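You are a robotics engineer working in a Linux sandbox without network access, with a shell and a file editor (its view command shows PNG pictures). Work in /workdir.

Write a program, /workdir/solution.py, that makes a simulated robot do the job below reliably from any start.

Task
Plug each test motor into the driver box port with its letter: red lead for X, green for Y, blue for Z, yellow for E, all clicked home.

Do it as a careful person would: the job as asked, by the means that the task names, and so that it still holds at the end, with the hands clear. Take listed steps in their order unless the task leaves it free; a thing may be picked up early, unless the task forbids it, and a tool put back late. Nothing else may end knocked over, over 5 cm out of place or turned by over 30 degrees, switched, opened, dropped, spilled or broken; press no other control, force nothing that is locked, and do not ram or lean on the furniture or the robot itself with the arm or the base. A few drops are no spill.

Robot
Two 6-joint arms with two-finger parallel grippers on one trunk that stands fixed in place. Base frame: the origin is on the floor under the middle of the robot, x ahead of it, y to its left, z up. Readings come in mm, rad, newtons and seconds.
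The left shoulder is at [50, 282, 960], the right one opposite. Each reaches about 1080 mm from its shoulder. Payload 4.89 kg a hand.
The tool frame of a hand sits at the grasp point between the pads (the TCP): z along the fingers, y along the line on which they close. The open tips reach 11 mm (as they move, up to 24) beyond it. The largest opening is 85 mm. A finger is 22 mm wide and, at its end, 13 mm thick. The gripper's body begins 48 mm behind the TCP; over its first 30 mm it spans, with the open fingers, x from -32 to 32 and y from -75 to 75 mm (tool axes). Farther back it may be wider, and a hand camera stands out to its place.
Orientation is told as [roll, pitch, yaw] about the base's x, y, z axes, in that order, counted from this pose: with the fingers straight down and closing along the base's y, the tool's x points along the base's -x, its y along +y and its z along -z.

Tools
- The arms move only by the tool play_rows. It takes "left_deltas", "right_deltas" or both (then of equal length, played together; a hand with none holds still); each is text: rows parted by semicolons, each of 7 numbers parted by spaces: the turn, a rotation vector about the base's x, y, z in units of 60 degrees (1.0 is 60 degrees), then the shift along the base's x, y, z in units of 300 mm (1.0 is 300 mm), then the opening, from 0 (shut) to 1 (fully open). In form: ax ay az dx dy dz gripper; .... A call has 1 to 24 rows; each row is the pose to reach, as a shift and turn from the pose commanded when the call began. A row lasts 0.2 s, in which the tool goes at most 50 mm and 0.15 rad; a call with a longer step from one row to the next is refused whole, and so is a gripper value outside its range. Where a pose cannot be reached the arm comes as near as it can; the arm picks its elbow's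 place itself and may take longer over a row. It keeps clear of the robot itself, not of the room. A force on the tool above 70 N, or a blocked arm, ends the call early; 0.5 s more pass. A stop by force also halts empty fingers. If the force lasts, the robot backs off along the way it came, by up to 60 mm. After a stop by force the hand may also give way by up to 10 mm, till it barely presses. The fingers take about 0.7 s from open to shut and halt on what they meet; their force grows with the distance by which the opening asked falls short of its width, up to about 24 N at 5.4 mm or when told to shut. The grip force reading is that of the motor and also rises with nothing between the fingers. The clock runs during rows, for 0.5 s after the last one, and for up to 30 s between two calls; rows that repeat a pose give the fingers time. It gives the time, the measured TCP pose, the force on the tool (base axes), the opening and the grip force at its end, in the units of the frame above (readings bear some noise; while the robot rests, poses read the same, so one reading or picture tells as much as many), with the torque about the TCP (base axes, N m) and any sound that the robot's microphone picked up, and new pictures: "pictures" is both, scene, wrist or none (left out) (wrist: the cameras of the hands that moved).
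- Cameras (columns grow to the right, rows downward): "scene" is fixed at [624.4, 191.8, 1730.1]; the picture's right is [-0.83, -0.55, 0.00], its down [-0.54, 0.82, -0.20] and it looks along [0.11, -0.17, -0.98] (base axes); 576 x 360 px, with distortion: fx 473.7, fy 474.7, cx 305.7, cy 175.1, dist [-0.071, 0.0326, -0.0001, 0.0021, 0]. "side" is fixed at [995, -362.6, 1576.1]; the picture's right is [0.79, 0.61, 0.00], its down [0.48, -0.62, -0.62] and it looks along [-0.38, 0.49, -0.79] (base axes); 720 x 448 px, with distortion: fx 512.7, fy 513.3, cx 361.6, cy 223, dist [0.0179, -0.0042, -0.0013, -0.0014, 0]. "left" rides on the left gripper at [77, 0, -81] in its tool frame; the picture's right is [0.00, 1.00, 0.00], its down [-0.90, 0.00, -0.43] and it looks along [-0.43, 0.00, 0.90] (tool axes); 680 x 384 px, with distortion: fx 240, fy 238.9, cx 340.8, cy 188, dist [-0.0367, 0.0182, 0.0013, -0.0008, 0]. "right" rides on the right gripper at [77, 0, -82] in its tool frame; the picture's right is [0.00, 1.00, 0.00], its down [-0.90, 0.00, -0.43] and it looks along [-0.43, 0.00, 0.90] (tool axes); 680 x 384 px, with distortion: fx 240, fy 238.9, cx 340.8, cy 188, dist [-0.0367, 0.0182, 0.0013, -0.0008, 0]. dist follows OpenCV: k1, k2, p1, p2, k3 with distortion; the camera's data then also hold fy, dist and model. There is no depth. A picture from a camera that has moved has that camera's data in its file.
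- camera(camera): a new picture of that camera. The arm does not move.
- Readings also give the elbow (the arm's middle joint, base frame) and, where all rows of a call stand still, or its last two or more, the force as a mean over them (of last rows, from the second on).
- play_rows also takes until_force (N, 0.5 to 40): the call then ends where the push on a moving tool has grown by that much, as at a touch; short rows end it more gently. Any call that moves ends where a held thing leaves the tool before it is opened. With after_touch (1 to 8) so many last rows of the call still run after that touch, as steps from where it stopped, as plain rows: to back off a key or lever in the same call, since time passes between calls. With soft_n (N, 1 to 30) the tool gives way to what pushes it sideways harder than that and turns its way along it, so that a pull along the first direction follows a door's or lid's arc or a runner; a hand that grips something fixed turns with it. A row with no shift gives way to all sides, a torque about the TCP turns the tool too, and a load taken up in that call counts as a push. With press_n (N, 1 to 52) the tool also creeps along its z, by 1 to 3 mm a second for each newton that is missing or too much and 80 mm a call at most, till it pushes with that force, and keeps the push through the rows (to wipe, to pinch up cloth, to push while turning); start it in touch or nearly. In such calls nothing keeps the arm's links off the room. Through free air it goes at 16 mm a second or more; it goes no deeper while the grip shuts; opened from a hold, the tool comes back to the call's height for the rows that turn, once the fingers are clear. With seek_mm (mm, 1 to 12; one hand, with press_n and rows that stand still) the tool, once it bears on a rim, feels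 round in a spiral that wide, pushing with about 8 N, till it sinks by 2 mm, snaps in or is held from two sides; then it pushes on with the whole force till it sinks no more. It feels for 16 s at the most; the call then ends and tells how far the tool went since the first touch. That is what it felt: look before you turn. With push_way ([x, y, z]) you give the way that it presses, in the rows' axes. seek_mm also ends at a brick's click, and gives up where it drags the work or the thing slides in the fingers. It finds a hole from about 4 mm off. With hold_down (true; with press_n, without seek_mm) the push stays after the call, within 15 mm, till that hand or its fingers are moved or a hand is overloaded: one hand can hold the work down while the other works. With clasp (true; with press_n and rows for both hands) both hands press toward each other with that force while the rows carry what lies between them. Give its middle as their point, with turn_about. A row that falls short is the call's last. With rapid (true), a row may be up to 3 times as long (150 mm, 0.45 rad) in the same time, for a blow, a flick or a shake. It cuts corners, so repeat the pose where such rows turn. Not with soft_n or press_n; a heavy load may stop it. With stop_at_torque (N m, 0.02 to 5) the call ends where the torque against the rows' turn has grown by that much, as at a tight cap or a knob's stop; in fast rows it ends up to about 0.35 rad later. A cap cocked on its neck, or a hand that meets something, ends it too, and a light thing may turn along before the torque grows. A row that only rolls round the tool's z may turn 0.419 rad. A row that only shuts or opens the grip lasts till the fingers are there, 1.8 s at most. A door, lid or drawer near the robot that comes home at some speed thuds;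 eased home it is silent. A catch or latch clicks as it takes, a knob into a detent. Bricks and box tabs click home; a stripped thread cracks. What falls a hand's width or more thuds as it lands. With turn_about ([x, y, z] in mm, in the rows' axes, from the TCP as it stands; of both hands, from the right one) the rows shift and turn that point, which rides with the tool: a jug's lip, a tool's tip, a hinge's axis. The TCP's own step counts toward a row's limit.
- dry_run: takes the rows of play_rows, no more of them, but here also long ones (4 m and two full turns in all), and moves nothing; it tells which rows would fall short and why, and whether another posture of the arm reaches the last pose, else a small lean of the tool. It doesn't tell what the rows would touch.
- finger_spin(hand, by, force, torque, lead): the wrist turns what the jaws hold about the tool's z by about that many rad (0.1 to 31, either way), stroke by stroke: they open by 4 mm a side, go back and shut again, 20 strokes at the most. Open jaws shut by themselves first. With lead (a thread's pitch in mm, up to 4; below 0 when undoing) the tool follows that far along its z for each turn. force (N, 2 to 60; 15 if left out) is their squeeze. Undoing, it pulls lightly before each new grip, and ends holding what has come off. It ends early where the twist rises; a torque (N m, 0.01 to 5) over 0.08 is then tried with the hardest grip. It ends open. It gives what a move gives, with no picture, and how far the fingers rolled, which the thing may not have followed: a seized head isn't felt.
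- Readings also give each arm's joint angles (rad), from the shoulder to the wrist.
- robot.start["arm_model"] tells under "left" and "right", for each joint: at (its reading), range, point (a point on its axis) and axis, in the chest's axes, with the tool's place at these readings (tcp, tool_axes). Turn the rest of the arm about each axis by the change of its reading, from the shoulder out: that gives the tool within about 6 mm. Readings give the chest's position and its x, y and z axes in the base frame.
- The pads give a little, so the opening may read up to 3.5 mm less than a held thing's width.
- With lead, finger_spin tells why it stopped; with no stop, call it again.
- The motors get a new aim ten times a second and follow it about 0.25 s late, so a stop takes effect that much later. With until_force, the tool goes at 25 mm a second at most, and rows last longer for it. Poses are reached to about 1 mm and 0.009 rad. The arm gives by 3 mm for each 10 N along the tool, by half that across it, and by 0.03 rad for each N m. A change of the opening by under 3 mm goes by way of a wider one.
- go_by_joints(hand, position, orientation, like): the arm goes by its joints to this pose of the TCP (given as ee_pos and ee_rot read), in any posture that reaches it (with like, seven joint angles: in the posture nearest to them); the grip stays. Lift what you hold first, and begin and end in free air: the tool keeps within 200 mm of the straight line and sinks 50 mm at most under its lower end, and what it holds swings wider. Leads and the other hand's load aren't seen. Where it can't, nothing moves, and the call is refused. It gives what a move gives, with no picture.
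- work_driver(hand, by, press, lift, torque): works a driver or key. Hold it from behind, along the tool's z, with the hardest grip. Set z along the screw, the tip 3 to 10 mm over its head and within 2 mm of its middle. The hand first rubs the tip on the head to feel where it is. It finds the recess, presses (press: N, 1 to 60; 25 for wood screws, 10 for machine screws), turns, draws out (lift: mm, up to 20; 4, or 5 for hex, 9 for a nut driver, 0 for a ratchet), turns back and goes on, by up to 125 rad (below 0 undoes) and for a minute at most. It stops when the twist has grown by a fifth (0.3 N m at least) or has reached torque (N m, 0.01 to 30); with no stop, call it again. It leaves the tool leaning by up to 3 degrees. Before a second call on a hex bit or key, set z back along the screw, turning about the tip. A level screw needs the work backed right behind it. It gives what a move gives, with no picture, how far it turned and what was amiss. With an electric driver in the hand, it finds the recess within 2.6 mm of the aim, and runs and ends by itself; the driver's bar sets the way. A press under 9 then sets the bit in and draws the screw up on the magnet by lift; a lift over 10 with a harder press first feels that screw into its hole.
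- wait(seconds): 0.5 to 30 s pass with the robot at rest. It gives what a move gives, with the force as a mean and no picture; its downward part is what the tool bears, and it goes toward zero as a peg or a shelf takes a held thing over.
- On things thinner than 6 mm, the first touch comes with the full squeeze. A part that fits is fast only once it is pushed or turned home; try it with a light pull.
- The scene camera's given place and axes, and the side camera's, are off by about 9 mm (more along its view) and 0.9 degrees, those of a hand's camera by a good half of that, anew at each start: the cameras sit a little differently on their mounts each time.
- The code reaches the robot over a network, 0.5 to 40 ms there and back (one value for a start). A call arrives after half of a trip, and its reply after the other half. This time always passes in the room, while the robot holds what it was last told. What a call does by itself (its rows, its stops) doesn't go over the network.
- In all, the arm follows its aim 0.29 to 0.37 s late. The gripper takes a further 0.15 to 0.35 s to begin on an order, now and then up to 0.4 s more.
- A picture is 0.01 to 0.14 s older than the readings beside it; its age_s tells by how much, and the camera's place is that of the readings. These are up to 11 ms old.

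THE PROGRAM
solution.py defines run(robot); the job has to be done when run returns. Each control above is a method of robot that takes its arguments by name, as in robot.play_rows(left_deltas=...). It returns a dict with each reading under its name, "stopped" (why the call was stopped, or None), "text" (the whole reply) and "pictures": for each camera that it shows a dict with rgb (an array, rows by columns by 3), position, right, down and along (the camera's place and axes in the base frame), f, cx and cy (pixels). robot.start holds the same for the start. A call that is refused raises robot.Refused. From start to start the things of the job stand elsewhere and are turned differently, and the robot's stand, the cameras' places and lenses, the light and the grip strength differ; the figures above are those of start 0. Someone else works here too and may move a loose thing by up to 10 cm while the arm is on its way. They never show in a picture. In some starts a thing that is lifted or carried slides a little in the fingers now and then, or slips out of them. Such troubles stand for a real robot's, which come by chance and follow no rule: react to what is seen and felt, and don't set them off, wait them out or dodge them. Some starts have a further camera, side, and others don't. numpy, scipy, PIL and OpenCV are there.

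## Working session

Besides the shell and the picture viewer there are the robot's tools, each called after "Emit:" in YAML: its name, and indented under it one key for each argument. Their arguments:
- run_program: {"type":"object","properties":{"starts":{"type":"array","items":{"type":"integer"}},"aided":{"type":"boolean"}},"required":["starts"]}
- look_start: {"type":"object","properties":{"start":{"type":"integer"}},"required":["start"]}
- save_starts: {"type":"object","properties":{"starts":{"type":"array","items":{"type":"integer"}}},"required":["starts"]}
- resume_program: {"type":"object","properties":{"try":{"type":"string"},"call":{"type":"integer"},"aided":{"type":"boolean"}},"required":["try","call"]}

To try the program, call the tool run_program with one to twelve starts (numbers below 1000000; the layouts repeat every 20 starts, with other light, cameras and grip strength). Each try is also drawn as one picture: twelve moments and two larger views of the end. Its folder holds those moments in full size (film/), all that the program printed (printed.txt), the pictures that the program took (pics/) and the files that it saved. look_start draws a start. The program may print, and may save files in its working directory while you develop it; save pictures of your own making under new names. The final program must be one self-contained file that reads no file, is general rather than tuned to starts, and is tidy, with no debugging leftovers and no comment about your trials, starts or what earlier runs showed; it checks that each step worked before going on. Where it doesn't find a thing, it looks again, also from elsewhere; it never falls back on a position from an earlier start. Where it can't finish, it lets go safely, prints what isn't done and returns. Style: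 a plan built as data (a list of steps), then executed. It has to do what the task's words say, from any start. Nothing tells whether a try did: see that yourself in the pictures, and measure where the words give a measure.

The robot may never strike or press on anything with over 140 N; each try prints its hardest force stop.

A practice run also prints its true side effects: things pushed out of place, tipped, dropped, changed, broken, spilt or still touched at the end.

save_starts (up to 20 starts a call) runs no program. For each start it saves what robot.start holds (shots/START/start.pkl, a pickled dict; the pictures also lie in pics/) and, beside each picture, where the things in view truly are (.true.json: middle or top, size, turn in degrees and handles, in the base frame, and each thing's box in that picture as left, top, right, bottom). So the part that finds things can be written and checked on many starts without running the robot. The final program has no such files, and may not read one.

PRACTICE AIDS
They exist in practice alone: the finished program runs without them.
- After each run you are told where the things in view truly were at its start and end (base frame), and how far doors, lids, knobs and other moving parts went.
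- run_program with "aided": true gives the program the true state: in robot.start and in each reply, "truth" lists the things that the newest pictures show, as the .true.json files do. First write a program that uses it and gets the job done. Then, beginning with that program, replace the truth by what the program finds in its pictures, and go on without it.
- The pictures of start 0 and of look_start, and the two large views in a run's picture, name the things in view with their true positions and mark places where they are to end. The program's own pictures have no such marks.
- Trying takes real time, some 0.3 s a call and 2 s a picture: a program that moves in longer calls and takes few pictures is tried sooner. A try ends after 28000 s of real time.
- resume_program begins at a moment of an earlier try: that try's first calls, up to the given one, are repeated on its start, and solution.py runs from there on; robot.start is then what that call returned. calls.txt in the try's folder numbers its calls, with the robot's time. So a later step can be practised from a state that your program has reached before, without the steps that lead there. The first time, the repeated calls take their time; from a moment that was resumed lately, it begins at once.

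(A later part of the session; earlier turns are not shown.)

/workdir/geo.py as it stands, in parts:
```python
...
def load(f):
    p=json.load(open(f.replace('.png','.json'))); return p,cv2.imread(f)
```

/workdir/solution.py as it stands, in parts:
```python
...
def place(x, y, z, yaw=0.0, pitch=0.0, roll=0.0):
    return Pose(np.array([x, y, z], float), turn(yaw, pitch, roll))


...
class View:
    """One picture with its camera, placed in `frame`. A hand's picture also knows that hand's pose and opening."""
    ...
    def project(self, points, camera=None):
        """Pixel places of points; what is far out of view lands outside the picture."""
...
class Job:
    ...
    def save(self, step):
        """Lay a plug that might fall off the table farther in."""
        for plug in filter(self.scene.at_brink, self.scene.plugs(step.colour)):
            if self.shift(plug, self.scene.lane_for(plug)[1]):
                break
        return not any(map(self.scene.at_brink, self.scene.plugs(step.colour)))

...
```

```bash
cd /workdir && for r in 012 013 014; do echo "== $r"; sed -n '/^def exp/,/^def run/p' runs/${r}_start87/solution.py | head -40 | cut -c1-220; cut -c1-170 runs/${r}_start87/log.txt | tail -n 45; done
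```

```text
== 012
def exp(a):
    h='right'; a.grip[h]=0
    def tr(): a.look(h); _say('   true',[ _e(t[1]) for t in _truth('yellow')])
    def press(way,n,rows=24):
        a.move({h:[a.pose(h)]},rest=rows-1,press_n=n,push_way=list(a.frame.R@np.array(way,float)/np.linalg.norm(way)))
    _say('lengthwise')
    p=a.pose(h)
    for k in range(3): press([0,-1,0],30); tr()
    _say('diag')
    for k in range(3): press([-1,-1,0],30); tr()
    _say('side')
    for k in range(4): press([-1,0,0],30); tr()
    _say('up')
    for k in range(2): press([-1,-0.3,1],25); tr()

def run(robot):
lengthwise
   #1 117.3 r(12.6 -296.0 8.4|-79 -10 1) off [-1.  -9.4 -0.2] F[ 0.7 25.7  0. ] o16.3 {'press_n': 30}  
   #2 118.1 r(12.6 -296.0 8.4|-79 -10 1) off [0. 0. 0.] F[ 1.2 30.9  0.1] o16.3 {'pictures': 'wrist'}  
   true ['(-64.1 61.5 8.4|87 0 0)', '(13.8 -299.8 8.7|-79 -10 0)']
   #3 123.5 r(12.4 -296.0 8.4|-79 -10 1) off [-0.2  0.   0. ] F[ 1.2 30.   0.1] o16.3 {'press_n': 30}  
   #4 124.4 r(12.4 -296.0 8.4|-79 -10 1) off [0. 0. 0.] F[ 1.5 30.6 -0.1] o16.3 {'pictures': 'wrist'}  
   true ['(-64.1 60.5 8.4|87 1 0)', '(12.8 -299.8 8.7|-79 -10 0)']
   #5 129.8 r(12.5 -296.0 8.4|-79 -10 1) off [ 0.1 -0.   0. ] F[ 1.3 30.2 -0. ] o16.3 {'press_n': 30}  
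   #6 130.6 r(12.5 -296.0 8.4|-79 -10 1) off [0. 0. 0.] F[ 1.3 30.7 -0.1] o16.3 {'pictures': 'wrist'}  
   true ['(-64.1 60.5 8.4|87 1 0)', '(12.8 -299.8 8.7|-79 -10 0)']
diag
   #7 136.1 r(10.9 -296.1 8.2|-79 -10 1) off [-1.6 -0.1 -0.2] F[ 5.9 35.3  0. ] o16.3 {'press_n': 30}  
   #8 136.9 r(10.9 -296.1 8.2|-79 -10 1) off [0. 0. 0.] F[ 6.  36.4 -0.2] o16.3 {'pictures': 'wrist'}  
   true ['(-64.0 60.5 8.4|88 0 0)', '(11.8 -299.8 7.7|-79 -9 0)']
   #9 142.3 r(10.9 -296.1 8.2|-79 -10 1) off [0. 0. 0.] F[ 6.  35.9 -0.1] o16.3 {'press_n': 30}  
   #10 143.1 r(10.9 -296.1 8.2|-79 -10 1) off [0. 0. 0.] F[ 5.7 36.   0.1] o16.3 {'pictures': 'wrist'}  
   true ['(-64.0 60.5 8.4|88 0 0)', '(11.8 -299.8 7.7|-79 -9 0)']
   #11 148.6 r(10.9 -296.1 8.2|-79 -10 1) off [0. 0. 0.] F[ 5.8 35.9 -0.1] o16.3 {'press_n': 30}  
   #12 149.4 r(10.9 -296.1 8.2|-79 -10 1) off [0. 0. 0.] F[ 5.8 35.8  0. ] o16.3 {'pictures': 'wrist'}  
   true ['(-64.0 60.5 8.4|88 0 0)', '(11.8 -299.8 7.7|-79 -9 0)']
side
   #13 154.8 r(3.8 -297.5 10.2|-79 -11 3) off [-7.1 -1.4  2.1] F[26.1 37.1 -0.8] o16.5 {'press_n': 30}  
   #14 155.6 r(3.6 -297.8 10.4|-79 -11 3) off [-0.2 -0.2  0.2] F[30.1 35.  -5.3] o16.5 {'pictures': 'wrist'}  
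   true ['(-65.0 60.5 8.4|88 0 0)', '(4.7 -299.8 9.6|-78 -11 0)']
   #15 161.1 r(3.3 -298.5 11.5|-80 -11 3) off [-0.3 -0.8  1.1] F[29.8 34.4 -5.6] o16.5 {'press_n': 30}  
   #16 161.9 r(3.2 -298.6 11.6|-80 -11 3) off [-0.1 -0.1  0.1] F[29.5 32.5 -3.8] o16.5 {'pictures': 'wrist'}  
   true ['(-64.9 60.5 8.4|89 0 0)', '(3.7 -299.8 9.5|-78 -12 0)']
   #17 167.4 r(3.1 -299.8 12.4|-80 -11 3) off [-0.  -1.1  0.8] F[29.6 31.4 -3.2] o16.5 {'press_n': 30}  
   #18 168.2 r(2.7 -299.9 12.6|-80 -11 3) off [-0.4 -0.1  0.2] F[31.1 30.6 -1.8] o16.9 {'pictures': 'wrist'}  
   true ['(-64.9 60.5 8.4|89 0 0)', '(3.7 -299.8 10.5|-78 -13 0)']
   #19 173.7 r(2.8 -300.7 13.5|-80 -11 3) off [ 0.1 -0.9  0.9] F[29.8 29.8 -1.4] o16.3 {'press_n': 30}  
   #20 174.5 r(2.7 -300.9 13.6|-80 -11 3) off [-0.1 -0.2  0.1] F[28.  27.9  0.4] o16.7 {'pictures': 'wrist'}  
   true ['(-64.9 59.5 8.4|89 0 0)', '(3.7 -299.9 11.3|-77 -15 0)']
up
   #21 176.1 r(-6.1 -313.7 14.2|-80 -12 1) off [ -8.7 -12.8   0.6] F[20.2 20.   4.8] o0.0 {'press_n': 25} stopped in row 6 (right hand): the held thing left the tool; the
   #22 176.9 r(-6.1 -313.7 14.2|-80 -12 1) off [-0.  0. -0.] F[-1.  -2.8  1.9] o0.0 {'pictures': 'wrist'}  
   true ['(-64.9 59.5 8.4|89 1 0)', '(10.6 -289.9 10.9|-90 -21 0)']
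   #23 182.3 r(-61.1 -329.5 69.3|-80 -12 1) off [-54.9 -15.9  55.1] F[-0.3 -0.2  0. ] o0.0 {'press_n': 25}  
   #24 183.1 r(-61.1 -329.6 69.3|-80 -12 1) off [-0. -0. -0.] F[ 0.1  0.  -0.2] o0.0 {'pictures': 'wrist'}  
   true ['(-64.9 59.5 8.4|89 0 0)', '(10.5 -291.8 9.3|-89 -16 0)']
== 013
def exp(a):
    h='right'
    socks=[Socket(n+' '+l,LEAD_OF[l],y) for n,ys,ls in (('port',PORT_Y,'XYZE'),('motor',MOTOR_Y,'YEXZ')) for y,l in zip(ys,ls)]
    j=Job(a,socks); j.survey()
    plug=j.scene.plugs('yellow')[0]
    g=j.scene.by_sides(plug,plug.pose,[h]); held=j.take(plug,g,plug.pose)
    def tr(): a.look(h); _say('   true',[ _e(t[1]) for t in _truth('yellow')])
    def press(way,n,rows=24):
        a.move({h:[a.pose(h)]},rest=rows-1,press_n=n,push_way=list(a.frame.R@np.array(way,float)/np.linalg.norm(way)))
    A=np.array([2,-245,0.]); d=np.array([-0.45,-0.1,0.89]); d/=np.linalg.norm(d)
    R=turn(-100,-20)
    a.move({h:[a.pose(h).shifted(60*EZ),Pose(A+d*270,R)]},pace=25)
    a.move({h:[Pose(A+d*370,R)]},pace=4,until_force=8); tr()
    for n in (20,30,40,50,52):
        press(d,n,12); tr()
        if a.opening(h)<10 or np.linalg.norm(a.force(h))<8: break

def run(robot):
   #1 287.1 l(-104.2 100.6 199.8|-0 0 -10) off [ 0.8  0.6 -0.2] F[ 0.6 -0.6  0.6] o22.3 r(-105.5 -101.7 200.6|-0 -0 10) off [-0.5 -1.7  0.6] F[-0.  -0.4 -0.1] o22.3 {'pic
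survey  r(-15 316 5|80) r(-70 -53 7|-86) g(-166 141 6|84) g(-192 -231 6|-99) b(-159 255 7|80) b(-212 -113 7|-91) y(4 -291 12|-94) y(-32 71 6|180) []
  MISMATCH yellow (-27.7 69.4 6.4|92 0 0)
== 014
def exp(a):
    h='left'
    socks=[Socket(n+' '+l,LEAD_OF[l],y) for n,ys,ls in (('port',PORT_Y,'XYZE'),('motor',MOTOR_Y,'YEXZ')) for y,l in zip(ys,ls)]
    j=Job(a,socks); j.survey()
    plug=j.scene.plugs('yellow')[0]
    g=j.scene.by_sides(plug,plug.pose,[h]); held=j.take(plug,g,plug.pose)
    def tr(): a.look(h); _say('   true',[ _e(t[1]) for t in _truth('yellow')])
    def press(way,n,rows=24):
        a.move({h:[a.pose(h)]},rest=rows-1,press_n=n,push_way=list(a.frame.R@np.array(way,float)/np.linalg.norm(way)))
    A=np.array([2,-245,0.]); d=np.array([-0.4,0.35,0.85]); d/=np.linalg.norm(d)
    R=turn(100,-20)
    a.move({'right':[place(-260,-400,230)]}); a.move({h:[a.pose(h).shifted([0,-40,60]),Pose(A+d*270,R)]},pace=25)
    a.move({h:[Pose(A+d*370,R)]},pace=4,until_force=8); tr()
    for n in (20,30,40,50,52):
        press(d,n,12); tr()
        if a.opening(h)<10 or np.linalg.norm(a.force(h))<8: break

def run(robot):
   #1 99.1 l(-104.0 100.0 199.8|-0 0 -10) off [ 1.   0.  -0.2] F[ 0.3 -0.1  0.4] o21.9 r(-104.7 -99.3 200.9|-0 -0 10) off [0.3 0.7 0.9] F[ 0.1 -0.2 -0.1] o21.9 {'pictures
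survey  r(-15 318 5|80) r(-70 -52 6|-88) g(-168 141 6|85) g(-192 -231 6|-99) b(-159 255 6|79) b(-213 -113 7|-91) y(14 -289 10|-77) y(-73 62 7|100) ['r<y']
   #2 105.3 l(-73.6 61.4 55.1|99 -12 0) off [-0.5  0.7 -0.2] F[ 0.3 -0.3  0.7] o26.8 r(-190.3 -295.8 230.7|-0 0 -0) off [-0.3 -0.8  0.7] F[-0.7  0.5  0.2] o21.9   
   #3 106.1 l(-73.6 61.4 55.2|99 -12 0) off [0.  0.  0.1] F[-0.1  0.3 -0. ] o26.8 {'pictures': 'wrist'}  
 closer yellow (-73.3 62.2 6.7|100 2 0) -> (-74.0 62.8 6.3|100 1 -0) true (-73.2 62.6 6.6|100 3 0) 0.92 0.81
 sides ('left', '(-73.7 61.3 7.3|100 -12 -0)', 27.0, 1.16, None)
   #4 107.4 l(-74.1 61.3 28.8|100 -12 0) off [-0.4  0.  -0.5] F[-0.  -0.1  0.9] o26.8   
   #5 110.0 l(-73.6 61.2 7.8|100 -12 0) off [ 0.1 -0.1  0.5] F[ 0.3  0.4 -0.5] o26.8 {'until_force': 4.0}  
   #6 111.4 l(-73.6 61.2 7.8|100 -12 -0) off [-0. -0. -0.] F[-0.  -0.1  0.1] o15.7   
   #7 112.9 r(-261.7 -399.7 230.1|-0 0 0) off [-1.7  0.3  0.1] F[0.4 0.7 0.1] o21.9   
   #8 116.3 l(-105.8 -150.6 228.5|100 -20 0) off [-0.1  0.2 -0.4] F[-0.1  0.  -0.2] o15.7   
   #9 119.9 l(-126.0 -132.9 271.6|100 -20 -0) off [ 19.6 -17.1 -42.1] F[ 1.4 -1.7 -4.3] o15.7 {'until_force': 8} stopped in row 14 (left hand): the force on the tool chan
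   #10 120.7 l(-125.4 -133.1 272.2|100 -20 -0) off [ 0.6 -0.2  0.6] F[ 2.  -1.3 -4.4] o15.7 {'pictures': 'wrist'}  
   true ['(-125.5 -131.3 272.0|100 -6 0)', '(12.2 -289.8 9.3|-84 -16 -0)']
   #11 123.8 l(-128.8 -129.8 276.9|100 -20 -0) off [-3.4  3.3  4.7] F[  6.1  -4.7 -13.5] o15.7 {'press_n': 20}  
   #12 124.8 l(-129.3 -129.6 279.1|100 -20 -0) off [-0.5  0.2  2.2] F[  7.4  -5.7 -16.4] o15.7 {'pictures': 'wrist'}  
   true ['(-129.5 -127.3 277.9|100 -7 0)', '(12.2 -289.8 9.3|-84 -16 -0)']
   #13 127.8 l(-130.1 -128.3 280.5|100 -20 0) off [-0.8  1.3  1.4] F[ 11.1  -8.5 -23.9] o15.7 {'press_n': 30}  
   #14 128.6 l(-130.2 -128.3 280.7|100 -20 0) off [-0.1  0.   0.2] F[ 11.1  -8.5 -24.6] o15.7 {'pictures': 'wrist'}  
   true ['(-130.4 -126.3 279.7|101 -9 -0)', '(12.2 -290.8 9.3|-84 -16 -0)']
   #15 131.7 l(-132.2 -126.2 284.7|100 -19 -0) off [-2.   2.1  4. ] F[ 14.7 -11.6 -31.8] o15.7 {'press_n': 40}  
   #16 132.5 l(-132.1 -126.2 284.7|100 -19 -0) off [ 0.1 -0.   0. ] F[ 15.3 -12.1 -33. ] o15.7 {'pictures': 'wrist'}  
   true ['(-132.4 -124.3 283.5|101 -12 -0)', '(12.2 -290.8 9.3|-84 -16 -0)']
   #17 134.1 l(-140.2 -120.4 307.9|100 -20 -0) off [-8.1  5.8 23.2] F[ 12.3 -10.5 -27.5] o0.1 {'press_n': 50} stopped in row 6 (left hand): the held thing left the tool; 
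   #18 134.9 l(-140.8 -120.1 308.5|100 -20 -0) off [-0.6  0.3  0.6] F[ 0.3 -0.2 -0.3] o0.1 {'pictures': 'wrist'}  
   true ['(-229.6 -30.8 9.6|112 18 0)', '(12.2 -289.9 9.2|-84 -17 -0)']
```

```bash
cd /workdir && cat src/z_debug.py | cut -c1-200; cat mkexp.py; sed -n '/^def _setup/,$p' runs/014_start87/solution.py | cut -c1-200
```

```text
import pickle, time
np.set_printoptions(precision=1, suppress=True, linewidth=250)
_LOG = open("log.txt", "w"); _REC = []; _A = [None]; _N = [0]
def _say(*a): print(*a, file=_LOG, flush=True)
def _e(p):
    e = Rotation.from_matrix(p.R).as_euler("xyz", degrees=True)
    return "(%.1f %.1f %.1f|%.0f %.0f %.0f)" % (*p.p, e[2], e[1], e[0])
def _truth(colour=None):
    t = _A[0].reply.get("truth")
    if not t: return []
    t = t["things"] if isinstance(t, dict) else t
    return [(q["name"].split()[0], _A[0].frame.inv() @ place(*q["centre"], q["yaw"] + 90, 90 - q["tilt"]) @ place(-4, 0, 0)) for q in t if "plug" in q["name"] and (not colour or q["name"].startswith(c
def _near(colour, pose):
    T = _truth(colour)
    return "true " + _e(min(T, key=lambda t: np.linalg.norm(t[1].p - pose.p))[1]) if T else ""
def trace(arms, paths, options):
    _A[0] = arms; r = arms.reply; _N[0] += 1
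    known = ("time_s", "left_", "right_", "chest", "left joints", "right joints", "stopped in")
    extra = [l[:150] for l in r["text"].split("\n") if l and not l.startswith(known)]
    _say("   #%d %.1f" % (_N[0], r["time_s"]), *["%s%s off %s F%s o%.1f" % (h[0], _e(arms.pose(h)), arms.pose(h).p - paths[h][-1].p, arms.force(h), arms.opening(h)) for h in paths], {k: v for k, v in 
    if r.get("pictures"):
        q = dict(r); q["n"] = _N[0]; _REC.append(q)
def note(kind, *a):
    if kind == "survey":
        _say("survey", "".join(s.name[0] + s.name[-1] for s in a[0].sockets if s.clicked), *["%s(%.0f %.0f %.0f|%.0f)" % (p.colour[0], *p.pose.p, p.pose.heading) for p in a[0].loose], *sorted(x[0] + "
        for c, q in _truth():
            if not any(p.colour == c and np.linalg.norm(p.pose.p - q.p) < 4 and abs(wrap(p.pose.heading - q.heading)) < 12 for p in a[0].loose) and not any(s.clicked and np.linalg.norm(s.seat.p - q.p)
                _say("  MISMATCH", c, _e(q))
    elif kind == "in hand":
        _say(" in hand", a[0], _e(a[2]), "->", _e(a[3]), _near(a[0], a[3]), "rel", _e(a[1].pose.inv() @ a[3]))
    elif kind == "closer":
        _say(" closer", a[0], _e(a[2]), "->", _e(a[3]), _near(a[0], a[3]), "%.2f %.2f" % a[4:])
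    elif kind in ("sides", "ends", "cable"):
        g = a[0]; _say(" " + kind, g and (g.hand, _e(g.pose), g.opening, round(float(g.cost), 2), g.path and _e(g.path[-1])))
    elif kind in ("aim", "pushed", "touched", "sought"):
        h = min(HANDS, key=lambda h: np.linalg.norm(_A[0].pose(h).p - a[0].seat.p))
        _say(" " + kind, _e(a[0].seat.inv() @ _A[0].pose(h) @ a[1]))
    else: _say(kind, *a)
_run = run
def run(robot):
    t = time.time()
    try: _run(robot)
    finally:
        pickle.dump(_REC, open("rec.pkl", "wb"))
        if _A[0]: pickle.dump((_A[0].frame.p, _A[0].frame.R, _A[0].mounts), open("cal.pkl", "wb")); _say("rig", _e(_A[0].frame), "real", round(time.time() - t))
import sys,glob,pickle,numpy as np
d,body=sys.argv[1],open(sys.argv[2]).read()
c=pickle.load(open(d+'/cal.pkl','rb'))
rec=pickle.load(open(d+'/rec.pkl','rb'))
st=pickle.load(open('shots/0/start.pkl','rb'))
src=''.join(open(f).read() for f in sorted(glob.glob('src/[a-z]_*.py')))
src+=f'''
def _setup(robot):
    robot.start.setdefault("arm_model", {st["arm_model"]!r})
    a=Arms(robot); a.frame=Pose(np.array({c[0].tolist()}),np.array({c[1].tolist()})); a.mounts={{k:np.array(v) for k,v in { {k:v.tolist() for k,v in c[2].items()} }.items()}}
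    _A[0]=a
    return a
'''+body+'''
def run(robot):
    try: exp(_setup(robot))
    finally:
        pickle.dump(_REC, open("rec.pkl", "wb")); pickle.dump((_A[0].frame.p, _A[0].frame.R, _A[0].mounts), open("cal.pkl", "wb"))
'''
open('solution.py','w').write(src)
def _setup(robot):
    robot.start.setdefault("arm_model", {'left': {'at': [0.07156, 0.12008, 0.0, 1.5399, 1.66033, 1.57045, 0.07138], 'range': [[-2.96706, 2.96706], [-1.65806, 1.95477], [0.0, 0.0], [0.03491, 2.86234], 
    a=Arms(robot); a.frame=Pose(np.array([837.9570659570246, 119.63580746413997, 739.63120889775]),np.array([[0.9999985882247475, -0.0016803417844327188, 0.0], [0.0016803417844327194, 0.99999858822474
    _A[0]=a
    return a
def exp(a):
    h='left'
    socks=[Socket(n+' '+l,LEAD_OF[l],y) for n,ys,ls in (('port',PORT_Y,'XYZE'),('motor',MOTOR_Y,'YEXZ')) for y,l in zip(ys,ls)]
    j=Job(a,socks); j.survey()
    plug=j.scene.plugs('yellow')[0]
    g=j.scene.by_sides(plug,plug.pose,[h]); held=j.take(plug,g,plug.pose)
    def tr(): a.look(h); _say('   true',[ _e(t[1]) for t in _truth('yellow')])
    def press(way,n,rows=24):
        a.move({h:[a.pose(h)]},rest=rows-1,press_n=n,push_way=list(a.frame.R@np.array(way,float)/np.linalg.norm(way)))
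    A=np.array([2,-245,0.]); d=np.array([-0.4,0.35,0.85]); d/=np.linalg.norm(d)
    R=turn(100,-20)
    a.move({'right':[place(-260,-400,230)]}); a.move({h:[a.pose(h).shifted([0,-40,60]),Pose(A+d*270,R)]},pace=25)
    a.move({h:[Pose(A+d*370,R)]},pace=4,until_force=8); tr()
    for n in (20,30,40,50,52):
        press(d,n,12); tr()
        if a.opening(h)<10 or np.linalg.norm(a.force(h))<8: break

def run(robot):
    try: exp(_setup(robot))
    finally:
        pickle.dump(_REC, open("rec.pkl", "wb")); pickle.dump((_A[0].frame.p, _A[0].frame.R, _A[0].mounts), open("cal.pkl", "wb"))
```

```bash
cd /workdir && cat > t40.py <<'E'
import json,glob,sys,numpy as np,cv2
from PIL import Image
import solution as S
d=sys.argv[1]; P=np.array([843.,-140,744])
out=[]
for f in sorted(glob.glob(d+'/pics/*_[lr]*.json')):
    j=json.load(open(f)); 
    if 'position' not in j: continue
    p=np.array(j['position']); dist=np.linalg.norm(p-P)
    j['rgb']=np.zeros((384,680,3)); v=S.View(j,S.place(0,0,0)); uv=v.project(P)
    if dist<215 and 20<uv[0]<660 and 20<uv[1]<364 and (P-p)@v.camera.R[:,2]>20: out.append((f,dist,uv,p))
for o in out: print(o[0][-14:],round(o[1]),o[2].round(),o[3].round())
E
python t40.py runs/027_start307
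```

```text
055_right.json 153 [339. 140.] [828. -74. 882.]
069_right.json 156 [340. 139.] [831. -73. 884.]
082_right.json 156 [341. 137.] [833. -74. 885.]
095_right.json 155 [338. 140.] [838. -73. 884.]
107_right.json 155 [338. 139.] [842. -72. 883.]
118_right.json 155 [340. 139.] [840. -74. 884.]
237_right.json 156 [342. 140.] [838. -72. 884.]
243_right.json 114 [333. 186.] [847. -71. 835.]
250_right.json 156 [350. 141.] [849. -71. 884.]
254_right.json 115 [344. 183.] [860. -74. 836.]
261_right.json 213 [349. 276.] [765. -10. 893.]
274_right.json 158 [349. 141.] [877. -78. 885.]
278_right.json 115 [339. 186.] [892. -91. 835.]
284_right.json 177 [378. 170.] [730. -97. 874.]
313_right.json 202 [185. 237.] [702. -31. 839.]
400_right.json 174 [292. 239.] [ 703. -107.  841.]
545_right.json 153 [356. 133.] [902. -87. 875.]
549_right.json 112 [337. 189.] [900. -87. 824.]
554_right.json 177 [390. 177.] [736. -84. 873.]
562_right.json 177 [391. 176.] [735. -85. 873.]
```

```bash
cd /workdir && cat > t41.py <<'E'
import json,glob,sys,numpy as np,cv2
from PIL import Image
import solution as S
d=sys.argv[1]; P=np.array([843.,-140,744])
ims=[]
for n in sys.argv[2:]:
    j=json.load(open(f'{d}/pics/{n}.json')); im=np.array(Image.open(f'{d}/pics/{n}.png').convert('RGB')); j['rgb']=im
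    v=S.View(j,S.place(0,0,0)); u,w=v.project(P).round().astype(int)
    c=cv2.getRectSubPix(im,(170,150),(float(u),float(w)))
    c=cv2.resize(c,None,fx=2.6,fy=2.6,interpolation=cv2.INTER_CUBIC); cv2.putText(c,n,(5,20),0,0.7,(255,255,255),2); ims.append(c)
while len(ims)%3: ims.append(ims[0]*0)
Image.fromarray(np.vstack([np.hstack(ims[i:i+3]) for i in range(0,len(ims),3)])).save('v/a.png')
E
python t41.py runs/027_start307 055_right 243_right 254_right 278_right 284_right 313_right 400_right 549_right 562_right
```

```text
(no output)
```

View /workdir/v/a.png

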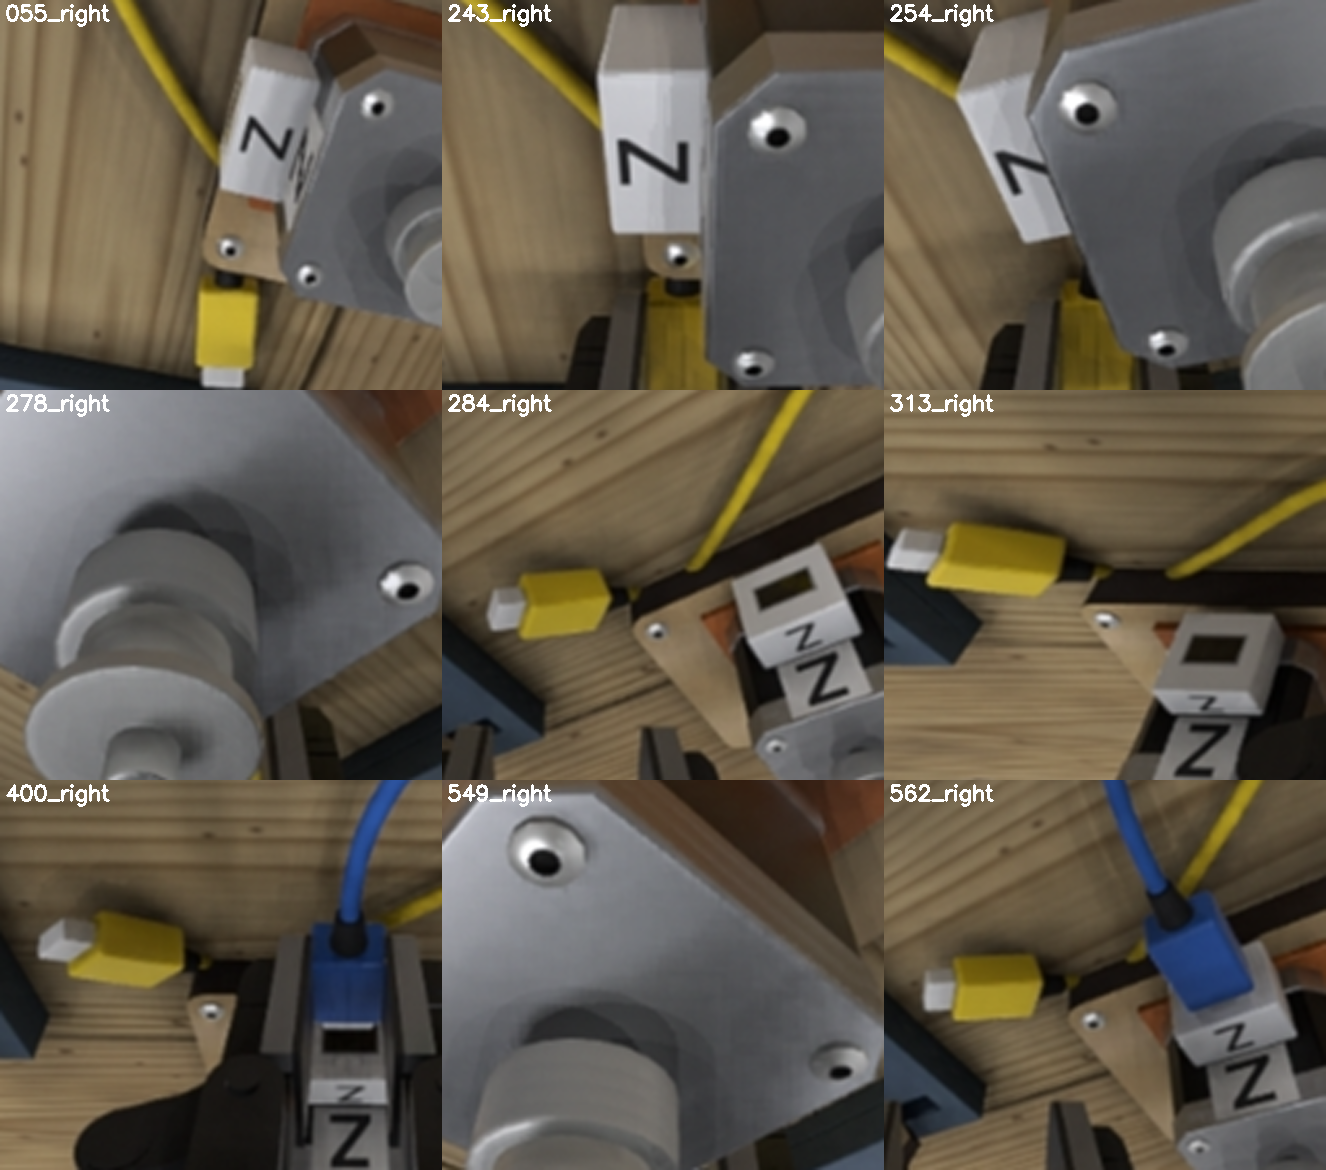

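Emit:
run_program:
  starts: [310,311,312,313,314,315,316,317,318,319]

```text
start 310: the program ran to its end; ended at 572 s after 209 calls; force stops 0; side effects: none; picture: runs/028_start310/film.png
truly, at the start (base frame, mm): red motor lead middle [792.0, -2.0, 742.0]; red plug middle [747.0, 178.0, 746.0], turned 4.0 degrees; red plug middle [830.0, -182.0, 746.0], turned 179.0 degrees; green motor lead middle [665.0, -17.0, 742.0]; green plug middle [644.0, 172.0, 746.0], turned 6.0 degrees; green plug middle [687.0, -206.0, 746.0], turned -174.0 degrees; blue motor lead middle [727.0, 157.0, 742.0]; blue plug middle [741.0, 346.0, 746.0], turned -4.0 degrees; blue plug middle [712.0, -33.0, 746.0], turned 176.0 degrees; yellow motor lead middle [801.0, -21.0, 744.0]; yellow plug middle [804.0, 168.0, 746.0], turned 1.0 degrees; yellow plug middle [792.0, -211.0, 746.0], turned 178.0 degrees; flank rib middle [687.0, -303.0, 778.0], turned -90.0 degrees; loin rib middle [687.0, -395.0, 773.0], turned -90.0 degrees; chest rib middle [799.0, -303.0, 781.0], turned -90.0 degrees
truly, at the end (base frame, mm): red motor lead middle [741.0, 28.0, 753.0]; red plug middle [830.0, 127.0, 766.0], turned -90.0 degrees; red plug middle [830.0, -80.0, 766.0], turned -90.0 degrees; green motor lead middle [740.0, 190.0, 754.0]; green plug middle [830.0, 294.0, 766.0], turned -90.0 degrees; green plug middle [830.0, 89.0, 766.0], turned -90.0 degrees; blue motor lead middle [740.0, -50.0, 754.0]; blue plug middle [830.0, 51.0, 766.0], turned -90.0 degrees; blue plug middle [830.0, -155.0, 766.0], turned -90.0 degrees; yellow motor lead middle [740.0, 114.0, 753.0]; yellow plug middle [830.0, 220.0, 766.0], turned -90.0 degrees; yellow plug middle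 [830.0, 13.0, 766.0], turned -90.0 degrees; flank rib middle [687.0, -303.0, 778.0], turned -90.0 degrees; chest rib middle [799.0, -303.0, 781.0], turned -90.0 degrees; neck frill middle [855.0, -307.0, 780.0], turned -90.0 degrees; loin rib middle [687.0, -395.0, 773.0], turned -90.0 degrees
All four leads are clicked home.

start 311: the program ran to its end; ended at 686 s after 263 calls; force stops 0; side effects: none; picture: runs/028_start311/film.png
truly, at the start (base frame, mm): red motor lead middle [835.0, 122.0, 744.0]; red plug middle [778.0, 302.0, 746.0], turned 14.0 degrees; red plug middle [881.0, -60.0, 746.0], turned -172.0 degrees; green motor lead middle [715.0, 74.0, 742.0]; green plug middle [725.0, 264.0, 746.0], turned -6.0 degrees; green plug middle [720.0, -115.0, 746.0], turned -177.0 degrees; blue motor lead middle [726.0, 145.0, 744.0]; blue plug middle [701.0, 331.0, 746.0], turned 3.0 degrees; blue plug middle [741.0, -42.0, 746.0], turned 175.0 degrees; yellow motor lead middle [847.0, 139.0, 742.0]; yellow plug middle [837.0, 325.0, 746.0], turned 10.0 degrees; yellow plug middle [838.0, -50.0, 746.0], turned -178.0 degrees; flank rib middle [737.0, -303.0, 778.0], turned -90.0 degrees; loin rib middle [737.0, -395.0, 773.0], turned -90.0 degrees; chest rib middle [849.0, -303.0, 781.0], turned -90.0 degrees; dinosaur spine middle [793.0, -425.0, 772.0], turned -90.0 degrees
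truly, at the end (base frame, mm): red motor lead middle [791.0, 20.0, 752.0]; red plug middle [880.0, 127.0, 766.0], turned -90.0 degrees; red plug middle [880.0, -80.0, 766.0], turned -90.0 degrees; green motor lead middle [790.0, 194.0, 753.0]; green plug middle [880.0, 295.0, 766.0], turned -90.0 degrees; green plug middle [880.0, 88.0, 766.0], turned -90.0 degrees; blue motor lead middle [789.0, -55.0, 753.0]; blue plug middle [880.0, 50.0, 766.0], turned -90.0 degrees; blue plug middle [880.0, -155.0, 766.0], turned -90.0 degrees; yellow motor lead middle [791.0, 112.0, 752.0]; yellow plug middle [880.0, 219.0, 766.0], turned -90.0 degrees; yellow plug middle [880.0, 13.0, 766.0], turned -90.0 degrees; flank rib middle [737.0, -303.0, 778.0], turned -90.0 degrees; chest rib middle [849.0, -303.0, 781.0], turned -90.0 degrees; neck frill middle [905.0, -307.0, 780.0], turned -90.0 degrees; loin rib middle [737.0, -395.0, 773.0], turned -90.0 degrees
All four leads are clicked home.

start 312: the program ran to its end; ended at 526 s after 202 calls; force stops 0; side effects: none; picture: runs/028_start312/film.png
truly, at the start (base frame, mm): red motor lead middle [858.0, -22.0, 742.0]; red plug middle [859.0, 168.0, 746.0], turned 0.0 degrees; red plug middle [857.0, -212.0, 746.0], turned 180.0 degrees; green motor lead middle [747.0, 8.0, 745.0]; green plug middle [721.0, 193.0, 746.0], turned 16.0 degrees; green plug middle [752.0, -181.0, 746.0], turned -178.0 degrees; blue motor lead middle [741.0, 74.0, 743.0]; blue plug middle [741.0, 263.0, 746.0], turned 1.0 degrees; blue plug middle [730.0, -113.0, 746.0], turned 166.0 degrees; yellow motor lead middle [814.0, -1.0, 742.0]; yellow plug middle [814.0, 189.0, 746.0], turned 0.0 degrees; yellow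 plug middle [815.0, -191.0, 746.0], turned -180.0 degrees; flank rib middle [737.0, -303.0, 778.0], turned -90.0 degrees; loin rib middle [737.0, -395.0, 773.0], turned -90.0 degrees; chest rib middle [849.0, -303.0, 781.0], turned -90.0 degrees; dinosaur spine middle [793.0, -425.0, 772.0], turned -90.0 degrees
truly, at the end (base frame, mm): red motor lead middle [791.0, 28.0, 751.0]; red plug middle [880.0, 126.0, 766.0], turned -90.0 degrees; red plug middle [880.0, -80.0, 766.0], turned -90.0 degrees; green motor lead middle [790.0, 191.0, 754.0]; green plug middle [880.0, 294.0, 766.0], turned -90.0 degrees; green plug middle [880.0, 89.0, 766.0], turned -90.0 degrees; blue motor lead middle [790.0, -54.0, 753.0]; blue plug middle [880.0, 51.0, 766.0], turned -90.0 degrees; blue plug middle [880.0, -156.0, 766.0], turned -90.0 degrees; yellow motor lead middle [790.0, 114.0, 753.0]; yellow plug middle [880.0, 220.0, 766.0], turned -90.0 degrees; yellow plug middle [880.0, 13.0, 766.0], turned -90.0 degrees; flank rib middle [737.0, -303.0, 778.0], turned -90.0 degrees; chest rib middle [849.0, -303.0, 781.0], turned -90.0 degrees; neck frill middle [905.0, -307.0, 780.0], turned -90.0 degrees; loin rib middle [737.0, -395.0, 773.0], turned -90.0 degrees
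All four leads are clicked home.

start 313: the program ran to its end; ended at 496 s after 198 calls; force stops 0; side effects: none; picture: runs/028_start313/film.png
truly, at the start (base frame, mm): red motor lead middle [764.0, 198.0, 742.0]; red plug middle [788.0, 387.0, 746.0], turned -7.0 degrees; red plug middle [742.0, 10.0, 746.0], turned 175.0 degrees; green motor lead middle [667.0, 128.0, 742.0]; green plug middle [659.0, 318.0, 746.0], turned 1.0 degrees; green plug middle [677.0, -62.0, 746.0], turned -177.0 degrees; blue motor lead middle [718.0, 33.0, 742.0]; blue plug middle [679.0, 219.0, 746.0], turned 11.0 degrees; blue plug middle [756.0, -153.0, 746.0], turned -168.0 degrees; yellow motor lead middle [812.0, 9.0, 742.0]; yellow plug middle [804.0, 199.0, 746.0], turned 2.0 degrees; yellow plug middle [820.0, -181.0, 746.0], turned -178.0 degrees; flank rib middle [687.0, -303.0, 778.0], turned -90.0 degrees; chest rib middle [799.0, -303.0, 781.0], turned -90.0 degrees; loin rib middle [687.0, -395.0, 773.0], turned -90.0 degrees; neck frill middle [855.0, -307.0, 780.0], turned -90.0 degrees
truly, at the end (base frame, mm): red motor lead middle [739.0, 22.0, 755.0]; red plug middle [830.0, 127.0, 766.0], turned -90.0 degrees; red plug middle [830.0, -80.0, 766.0], turned -90.0 degrees; green motor lead middle [740.0, 191.0, 753.0]; green plug middle [830.0, 295.0, 766.0], turned -90.0 degrees; green plug middle [830.0, 89.0, 766.0], turned -90.0 degrees; blue motor lead middle [740.0, -50.0, 753.0]; blue plug middle [830.0, 50.0, 766.0], turned -90.0 degrees; blue plug middle [830.0, -155.0, 766.0], turned -90.0 degrees; yellow motor lead middle [741.0, 111.0, 751.0]; yellow plug middle [830.0, 220.0, 766.0], turned -90.0 degrees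; yellow plug middle [830.0, 13.0, 766.0], turned -90.0 degrees; flank rib middle [687.0, -303.0, 778.0], turned -90.0 degrees; chest rib middle [799.0, -303.0, 781.0], turned -90.0 degrees; neck frill middle [855.0, -307.0, 780.0], turned -90.0 degrees; loin rib middle [687.0, -395.0, 773.0], turned -90.0 degrees
All four leads are clicked home.

start 314: the program ran to its end; ended at 528 s after 220 calls; force stops 0; side effects: none; picture: runs/028_start314/film.png
truly, at the start (base frame, mm): red motor lead middle [727.0, 74.0, 744.0]; red plug middle [737.0, 255.0, 746.0], turned -21.0 degrees; red plug middle [755.0, -110.0, 746.0], turned -175.0 degrees; green motor lead middle [662.0, 95.0, 742.0]; green plug middle [672.0, 285.0, 746.0], turned -3.0 degrees; green plug middle [652.0, -94.0, 746.0], turned 177.0 degrees; blue motor lead middle [718.0, 214.0, 743.0]; blue plug middle [769.0, 397.0, 746.0], turned -16.0 degrees; blue plug middle [665.0, 33.0, 746.0], turned 162.0 degrees; yellow motor lead middle [755.0, 121.0, 742.0]; yellow plug middle [793.0, 305.0, 746.0], turned -9.0 degrees; yellow plug middle [712.0, -63.0, 746.0], turned 170.0 degrees; flank rib middle [687.0, -253.0, 778.0], turned -90.0 degrees; chest rib middle [799.0, -253.0, 781.0], turned -90.0 degrees; loin rib middle [687.0, -345.0, 773.0], turned -90.0 degrees; neck frill middle [855.0, -257.0, 780.0], turned -90.0 degrees
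truly, at the end (base frame, mm): red motor lead middle [742.0, 70.0, 752.0]; red plug middle [830.0, 177.0, 766.0], turned -90.0 degrees; red plug middle [830.0, -30.0, 766.0], turned -90.0 degrees; green motor lead middle [740.0, 241.0, 754.0]; green plug middle [830.0, 345.0, 766.0], turned -90.0 degrees; green plug middle [830.0, 139.0, 766.0], turned -90.0 degrees; blue motor lead middle [746.0, 13.0, 757.0]; blue plug middle [829.0, 101.0, 768.0], turned -91.0 degrees; blue plug middle [830.0, -105.0, 766.0], turned -90.0 degrees; yellow motor lead middle [741.0, 162.0, 751.0]; yellow plug middle [830.0, 270.0, 766.0], turned -90.0 degrees; yellow plug middle [830.0, 63.0, 766.0], turned -90.0 degrees; flank rib middle [687.0, -253.0, 778.0], turned -90.0 degrees; chest rib middle [799.0, -253.0, 781.0], turned -90.0 degrees; neck frill middle [855.0, -257.0, 780.0], turned -90.0 degrees; loin rib middle [687.0, -345.0, 773.0], turned -90.0 degrees
All four leads are clicked home.

start 315: the program ran to its end; ended at 622 s after 238 calls; force stops 0; side effects: none; picture: runs/028_start315/film.png
truly, at the start (base frame, mm): red motor lead middle [784.0, 155.0, 743.0]; red plug middle [781.0, 345.0, 746.0], turned 0.0 degrees; red plug middle [779.0, -34.0, 746.0], turned 176.0 degrees; green motor lead middle [840.0, -36.0, 742.0]; green plug middle [880.0, 149.0, 746.0], turned -7.0 degrees; green plug middle [803.0, -222.0, 746.0], turned 169.0 degrees; blue motor lead middle [784.0, 23.0, 742.0]; blue plug middle [761.0, 212.0, 746.0], turned 9.0 degrees; blue plug middle [799.0, -167.0, 746.0], turned -176.0 degrees; yellow motor lead middle [854.0, 26.0, 744.0]; yellow plug middle [856.0, 216.0, 746.0], turned -10.0 degrees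; yellow plug middle [861.0, -164.0, 746.0], turned 177.0 degrees; flank rib middle [737.0, -303.0, 778.0], turned -90.0 degrees; loin rib middle [737.0, -395.0, 773.0], turned -90.0 degrees; chest rib middle [849.0, -303.0, 781.0], turned -90.0 degrees; dinosaur spine middle [793.0, -425.0, 772.0], turned -90.0 degrees
truly, at the end (base frame, mm): red motor lead middle [789.0, 22.0, 755.0]; red plug middle [880.0, 126.0, 766.0], turned -90.0 degrees; red plug middle [880.0, -80.0, 766.0], turned -90.0 degrees; green motor lead middle [791.0, 190.0, 752.0]; green plug middle [880.0, 295.0, 766.0], turned -90.0 degrees; green plug middle [880.0, 88.0, 766.0], turned -90.0 degrees; blue motor lead middle [790.0, -51.0, 753.0]; blue plug middle [880.0, 51.0, 766.0], turned -90.0 degrees; blue plug middle [880.0, -155.0, 766.0], turned -90.0 degrees; yellow motor lead middle [791.0, 109.0, 753.0]; yellow plug middle [880.0, 220.0, 766.0], turned -90.0 degrees; yellow plug middle [880.0, 13.0, 766.0], turned -90.0 degrees; flank rib middle [737.0, -303.0, 778.0], turned -90.0 degrees; chest rib middle [849.0, -303.0, 781.0], turned -90.0 degrees; neck frill middle [905.0, -307.0, 780.0], turned -90.0 degrees; loin rib middle [737.0, -395.0, 773.0], turned -90.0 degrees
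All four leads are clicked home.

start 316: the program ran to its end; ended at 736 s after 281 calls; force stops 0; side effects: none; picture: runs/028_start316/film.png
truly, at the start (base frame, mm): red motor lead middle [825.0, 232.0, 744.0]; red plug middle [754.0, 406.0, 746.0], turned 18.0 degrees; red plug middle [879.0, 53.0, 746.0], turned -172.0 degrees; green motor lead middle [794.0, 3.0, 743.0]; green plug middle [674.0, 122.0, 746.0], turned 71.0 degrees; green plug middle [818.0, -175.0, 746.0], turned 172.0 degrees; blue motor lead middle [811.0, 40.0, 744.0]; blue plug middle [876.0, 218.0, 746.0], turned -19.0 degrees; blue plug middle [763.0, -143.0, 746.0], turned 169.0 degrees; yellow motor lead middle [804.0, 113.0, 745.0]; yellow plug middle [864.0, 291.0, 747.0], turned -10.0 degrees; yellow plug middle [730.0, -60.0, 746.0], turned 161.0 degrees; flank rib middle [737.0, -253.0, 778.0], turned -90.0 degrees; loin rib middle [737.0, -345.0, 773.0], turned -90.0 degrees; chest rib middle [849.0, -253.0, 781.0], turned -90.0 degrees
truly, at the end (base frame, mm): red motor lead middle [790.0, 71.0, 754.0]; red plug middle [880.0, 177.0, 766.0], turned -90.0 degrees; red plug middle [880.0, -30.0, 766.0], turned -90.0 degrees; green motor lead middle [790.0, 240.0, 753.0]; green plug middle [880.0, 344.0, 766.0], turned -90.0 degrees; green plug middle [880.0, 138.0, 766.0], turned -90.0 degrees; blue motor lead middle [792.0, 10.0, 752.0]; blue plug middle [880.0, 101.0, 766.0], turned -90.0 degrees; blue plug middle [880.0, -105.0, 766.0], turned -90.0 degrees; yellow motor lead middle [790.0, 168.0, 754.0]; yellow plug middle [880.0, 270.0, 766.0], turned -90.0 degrees; yellow plug middle [880.0, 63.0, 766.0], turned -90.0 degrees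; flank rib middle [737.0, -253.0, 778.0], turned -90.0 degrees; chest rib middle [849.0, -253.0, 781.0], turned -90.0 degrees; neck frill middle [905.0, -257.0, 780.0], turned -90.0 degrees; loin rib middle [737.0, -345.0, 773.0], turned -90.0 degrees
All four leads are clicked home.

start 317: the program ran to its end; ended at 627 s after 239 calls; force stops 0; side effects: none; picture: runs/028_start317/film.png
truly, at the start (base frame, mm): red motor lead middle [777.0, 213.0, 744.0]; red plug middle [802.0, 401.0, 746.0], turned -4.0 degrees; red plug middle [731.0, 29.0, 746.0], turned 164.0 degrees; green motor lead middle [688.0, 81.0, 742.0]; green plug middle [640.0, 265.0, 746.0], turned 7.0 degrees; green plug middle [745.0, -101.0, 746.0], turned -168.0 degrees; blue motor lead middle [703.0, 218.0, 744.0]; blue plug middle [744.0, 404.0, 746.0], turned -10.0 degrees; blue plug middle [650.0, 36.0, 746.0], turned 161.0 degrees; yellow motor lead middle [766.0, 140.0, 743.0]; yellow plug middle [728.0, 326.0, 750.0], turned 5.0 degrees; yellow plug middle [807.0, -46.0, 746.0], turned -176.0 degrees; flank rib middle [687.0, -253.0, 778.0], turned -90.0 degrees; loin rib middle [687.0, -345.0, 773.0], turned -90.0 degrees; chest rib middle [799.0, -253.0, 781.0], turned -90.0 degrees
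truly, at the end (base frame, mm): red motor lead middle [740.0, 72.0, 754.0]; red plug middle [830.0, 177.0, 766.0], turned -90.0 degrees; red plug middle [830.0, -31.0, 766.0], turned -90.0 degrees; green motor lead middle [740.0, 243.0, 755.0]; green plug middle [830.0, 345.0, 766.0], turned -90.0 degrees; green plug middle [830.0, 139.0, 766.0], turned -90.0 degrees; blue motor lead middle [740.0, 1.0, 752.0]; blue plug middle [830.0, 101.0, 766.0], turned -90.0 degrees; blue plug middle [830.0, -105.0, 766.0], turned -90.0 degrees; yellow motor lead middle [740.0, 165.0, 753.0]; yellow plug middle [830.0, 270.0, 766.0], turned -90.0 degrees; yellow plug middle [830.0, 63.0, 766.0], turned -90.0 degrees; flank rib middle [687.0, -253.0, 778.0], turned -90.0 degrees; chest rib middle [799.0, -253.0, 781.0], turned -90.0 degrees; neck frill middle [855.0, -257.0, 780.0], turned -90.0 degrees; loin rib middle [687.0, -345.0, 773.0], turned -90.0 degrees
All four leads are clicked home.

start 318: the program ran to its end; ended at 469 s after 173 calls; force stops 0; side effects: none; picture: runs/028_start318/film.png
truly, at the start (base frame, mm): red motor lead middle [820.0, 175.0, 742.0]; red plug middle [857.0, 361.0, 746.0], turned 0.0 degrees; red plug middle [788.0, -11.0, 746.0], turned -175.0 degrees; green motor lead middle [693.0, 107.0, 742.0]; green plug middle [689.0, 297.0, 746.0], turned 1.0 degrees; green plug middle [697.0, -83.0, 746.0], turned -179.0 degrees; blue motor lead middle [732.0, 2.0, 742.0]; blue plug middle [766.0, 189.0, 746.0], turned -10.0 degrees; blue plug middle [698.0, -185.0, 746.0], turned 170.0 degrees; yellow motor lead middle [835.0, 96.0, 744.0]; yellow plug middle [799.0, 283.0, 746.0], turned 12.0 degrees;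 yellow plug middle [865.0, -91.0, 746.0], turned -170.0 degrees; flank rib middle [737.0, -303.0, 778.0], turned -90.0 degrees; chest rib middle [849.0, -303.0, 781.0], turned -90.0 degrees; loin rib middle [737.0, -395.0, 773.0], turned -90.0 degrees; dinosaur spine middle [793.0, -425.0, 772.0], turned -90.0 degrees
truly, at the end (base frame, mm): red motor lead middle [791.0, 28.0, 752.0]; red plug middle [880.0, 126.0, 767.0], turned -90.0 degrees; red plug middle [880.0, -80.0, 766.0], turned -90.0 degrees; green motor lead middle [790.0, 192.0, 755.0]; green plug middle [880.0, 295.0, 766.0], turned -90.0 degrees; green plug middle [880.0, 88.0, 766.0], turned -90.0 degrees; blue motor lead middle [792.0, -42.0, 753.0]; blue plug middle [880.0, 50.0, 766.0], turned -90.0 degrees; blue plug middle [880.0, -155.0, 766.0], turned -90.0 degrees; yellow motor lead middle [790.0, 114.0, 753.0]; yellow plug middle [880.0, 220.0, 766.0], turned -90.0 degrees; yellow plug middle [880.0, 13.0, 766.0], turned -90.0 degrees; flank rib middle [737.0, -303.0, 778.0], turned -90.0 degrees; chest rib middle [849.0, -303.0, 781.0], turned -90.0 degrees; neck frill middle [905.0, -307.0, 780.0], turned -90.0 degrees; loin rib middle [737.0, -395.0, 773.0], turned -90.0 degrees
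All four leads are clicked home.

start 319: the program ran to its end; ended at 580 s after 228 calls; force stops 0; side effects: none; picture: runs/028_start319/film.png
truly, at the start (base frame, mm): red motor lead middle [780.0, 209.0, 748.0]; red plug middle [809.0, 396.0, 746.0], turned -6.0 degrees; red plug middle [727.0, 30.0, 746.0], turned 156.0 degrees; green motor lead middle [662.0, 25.0, 742.0]; green plug middle [653.0, 215.0, 746.0], turned 3.0 degrees; green plug middle [671.0, -165.0, 746.0], turned -177.0 degrees; blue motor lead middle [758.0, 146.0, 742.0]; blue plug middle [765.0, 333.0, 746.0], turned -10.0 degrees; blue plug middle [752.0, -41.0, 746.0], turned 169.0 degrees; yellow motor lead middle [810.0, 29.0, 742.0]; yellow plug middle [791.0, 218.0, 746.0], turned 5.0 degrees; yellow plug middle [829.0, -160.0, 746.0], turned -174.0 degrees; flank rib middle [687.0, -253.0, 778.0], turned -90.0 degrees; loin rib middle [687.0, -345.0, 773.0], turned -90.0 degrees; chest rib middle [799.0, -253.0, 781.0], turned -90.0 degrees; dinosaur spine middle [743.0, -375.0, 772.0], turned -90.0 degrees
truly, at the end (base frame, mm): red motor lead middle [740.0, 71.0, 754.0]; red plug middle [830.0, 177.0, 766.0], turned -90.0 degrees; red plug middle [830.0, -30.0, 766.0], turned -90.0 degrees; green motor lead middle [740.0, 241.0, 754.0]; green plug middle [830.0, 345.0, 766.0], turned -90.0 degrees; green plug middle [830.0, 139.0, 766.0], turned -90.0 degrees; blue motor lead middle [740.0, -1.0, 753.0]; blue plug middle [830.0, 101.0, 766.0], turned -90.0 degrees; blue plug middle [830.0, -105.0, 766.0], turned -90.0 degrees; yellow motor lead middle [741.0, 162.0, 752.0]; yellow plug middle [830.0, 270.0, 766.0], turned -90.0 degrees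; yellow plug middle [830.0, 63.0, 766.0], turned -90.0 degrees; flank rib middle [687.0, -253.0, 778.0], turned -90.0 degrees; chest rib middle [799.0, -253.0, 781.0], turned -90.0 degrees; neck frill middle [855.0, -257.0, 780.0], turned -90.0 degrees; loin rib middle [687.0, -345.0, 773.0], turned -90.0 degrees
All four leads are clicked home.
```

```bash
cd /workdir; for d in runs/027_* runs/028_*; do echo $d $(cut -d' ' -f4- $d/calls.txt | sort | uniq -c | tr '\n' ' '); done; ls runs/028_start314/film; ls runs/028_start314/pics | tail -12; cat runs/028_start314/pics/$(ls runs/028_start314/pics | grep json | tail -1)
```

```text
runs/027_start300 226 play_rows
runs/027_start301 226 play_rows
runs/027_start302 184 play_rows
runs/027_start303 227 play_rows
runs/027_start304 218 play_rows
runs/027_start305 198 play_rows
runs/027_start306 213 play_rows
runs/027_start307 538 play_rows
runs/027_start308 207 play_rows
runs/027_start309 211 play_rows
runs/028_start310 209 play_rows
runs/028_start311 263 play_rows
runs/028_start312 202 play_rows
runs/028_start313 198 play_rows
runs/028_start314 220 play_rows
runs/028_start315 238 play_rows
runs/028_start316 281 play_rows
runs/028_start317 239 play_rows
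runs/028_start318 173 play_rows
runs/028_start319 228 play_rows
00_0s.png
01_26s.png
02_52s.png
03_73s.png
04_112s.png
05_141s.png
06_180s.png
07_231s.png
08_296s.png
09_353s.png
10_442s.png
11_528s.png
239_right.json
239_right.png
242_left.json
242_left.png
247_left.json
247_left.png
249_left.json
249_left.png
261_left.json
261_left.png
261_right.json
261_right.png
{"position": [655.9, 2.0, 1044.2], "right": [0.0007, 0.9845, 0.1756], "down": [0.9023, -0.0763, 0.4242], "along": [0.4311, 0.1581, -0.8884], "f": 240.0, "cx": 340.8, "cy": 188.0, "fy": 238.9, "dist": [-0.0367, 0.0182, 0.0013, -0.0008, 0], "model": "radial", "age_s": 0.075}
```

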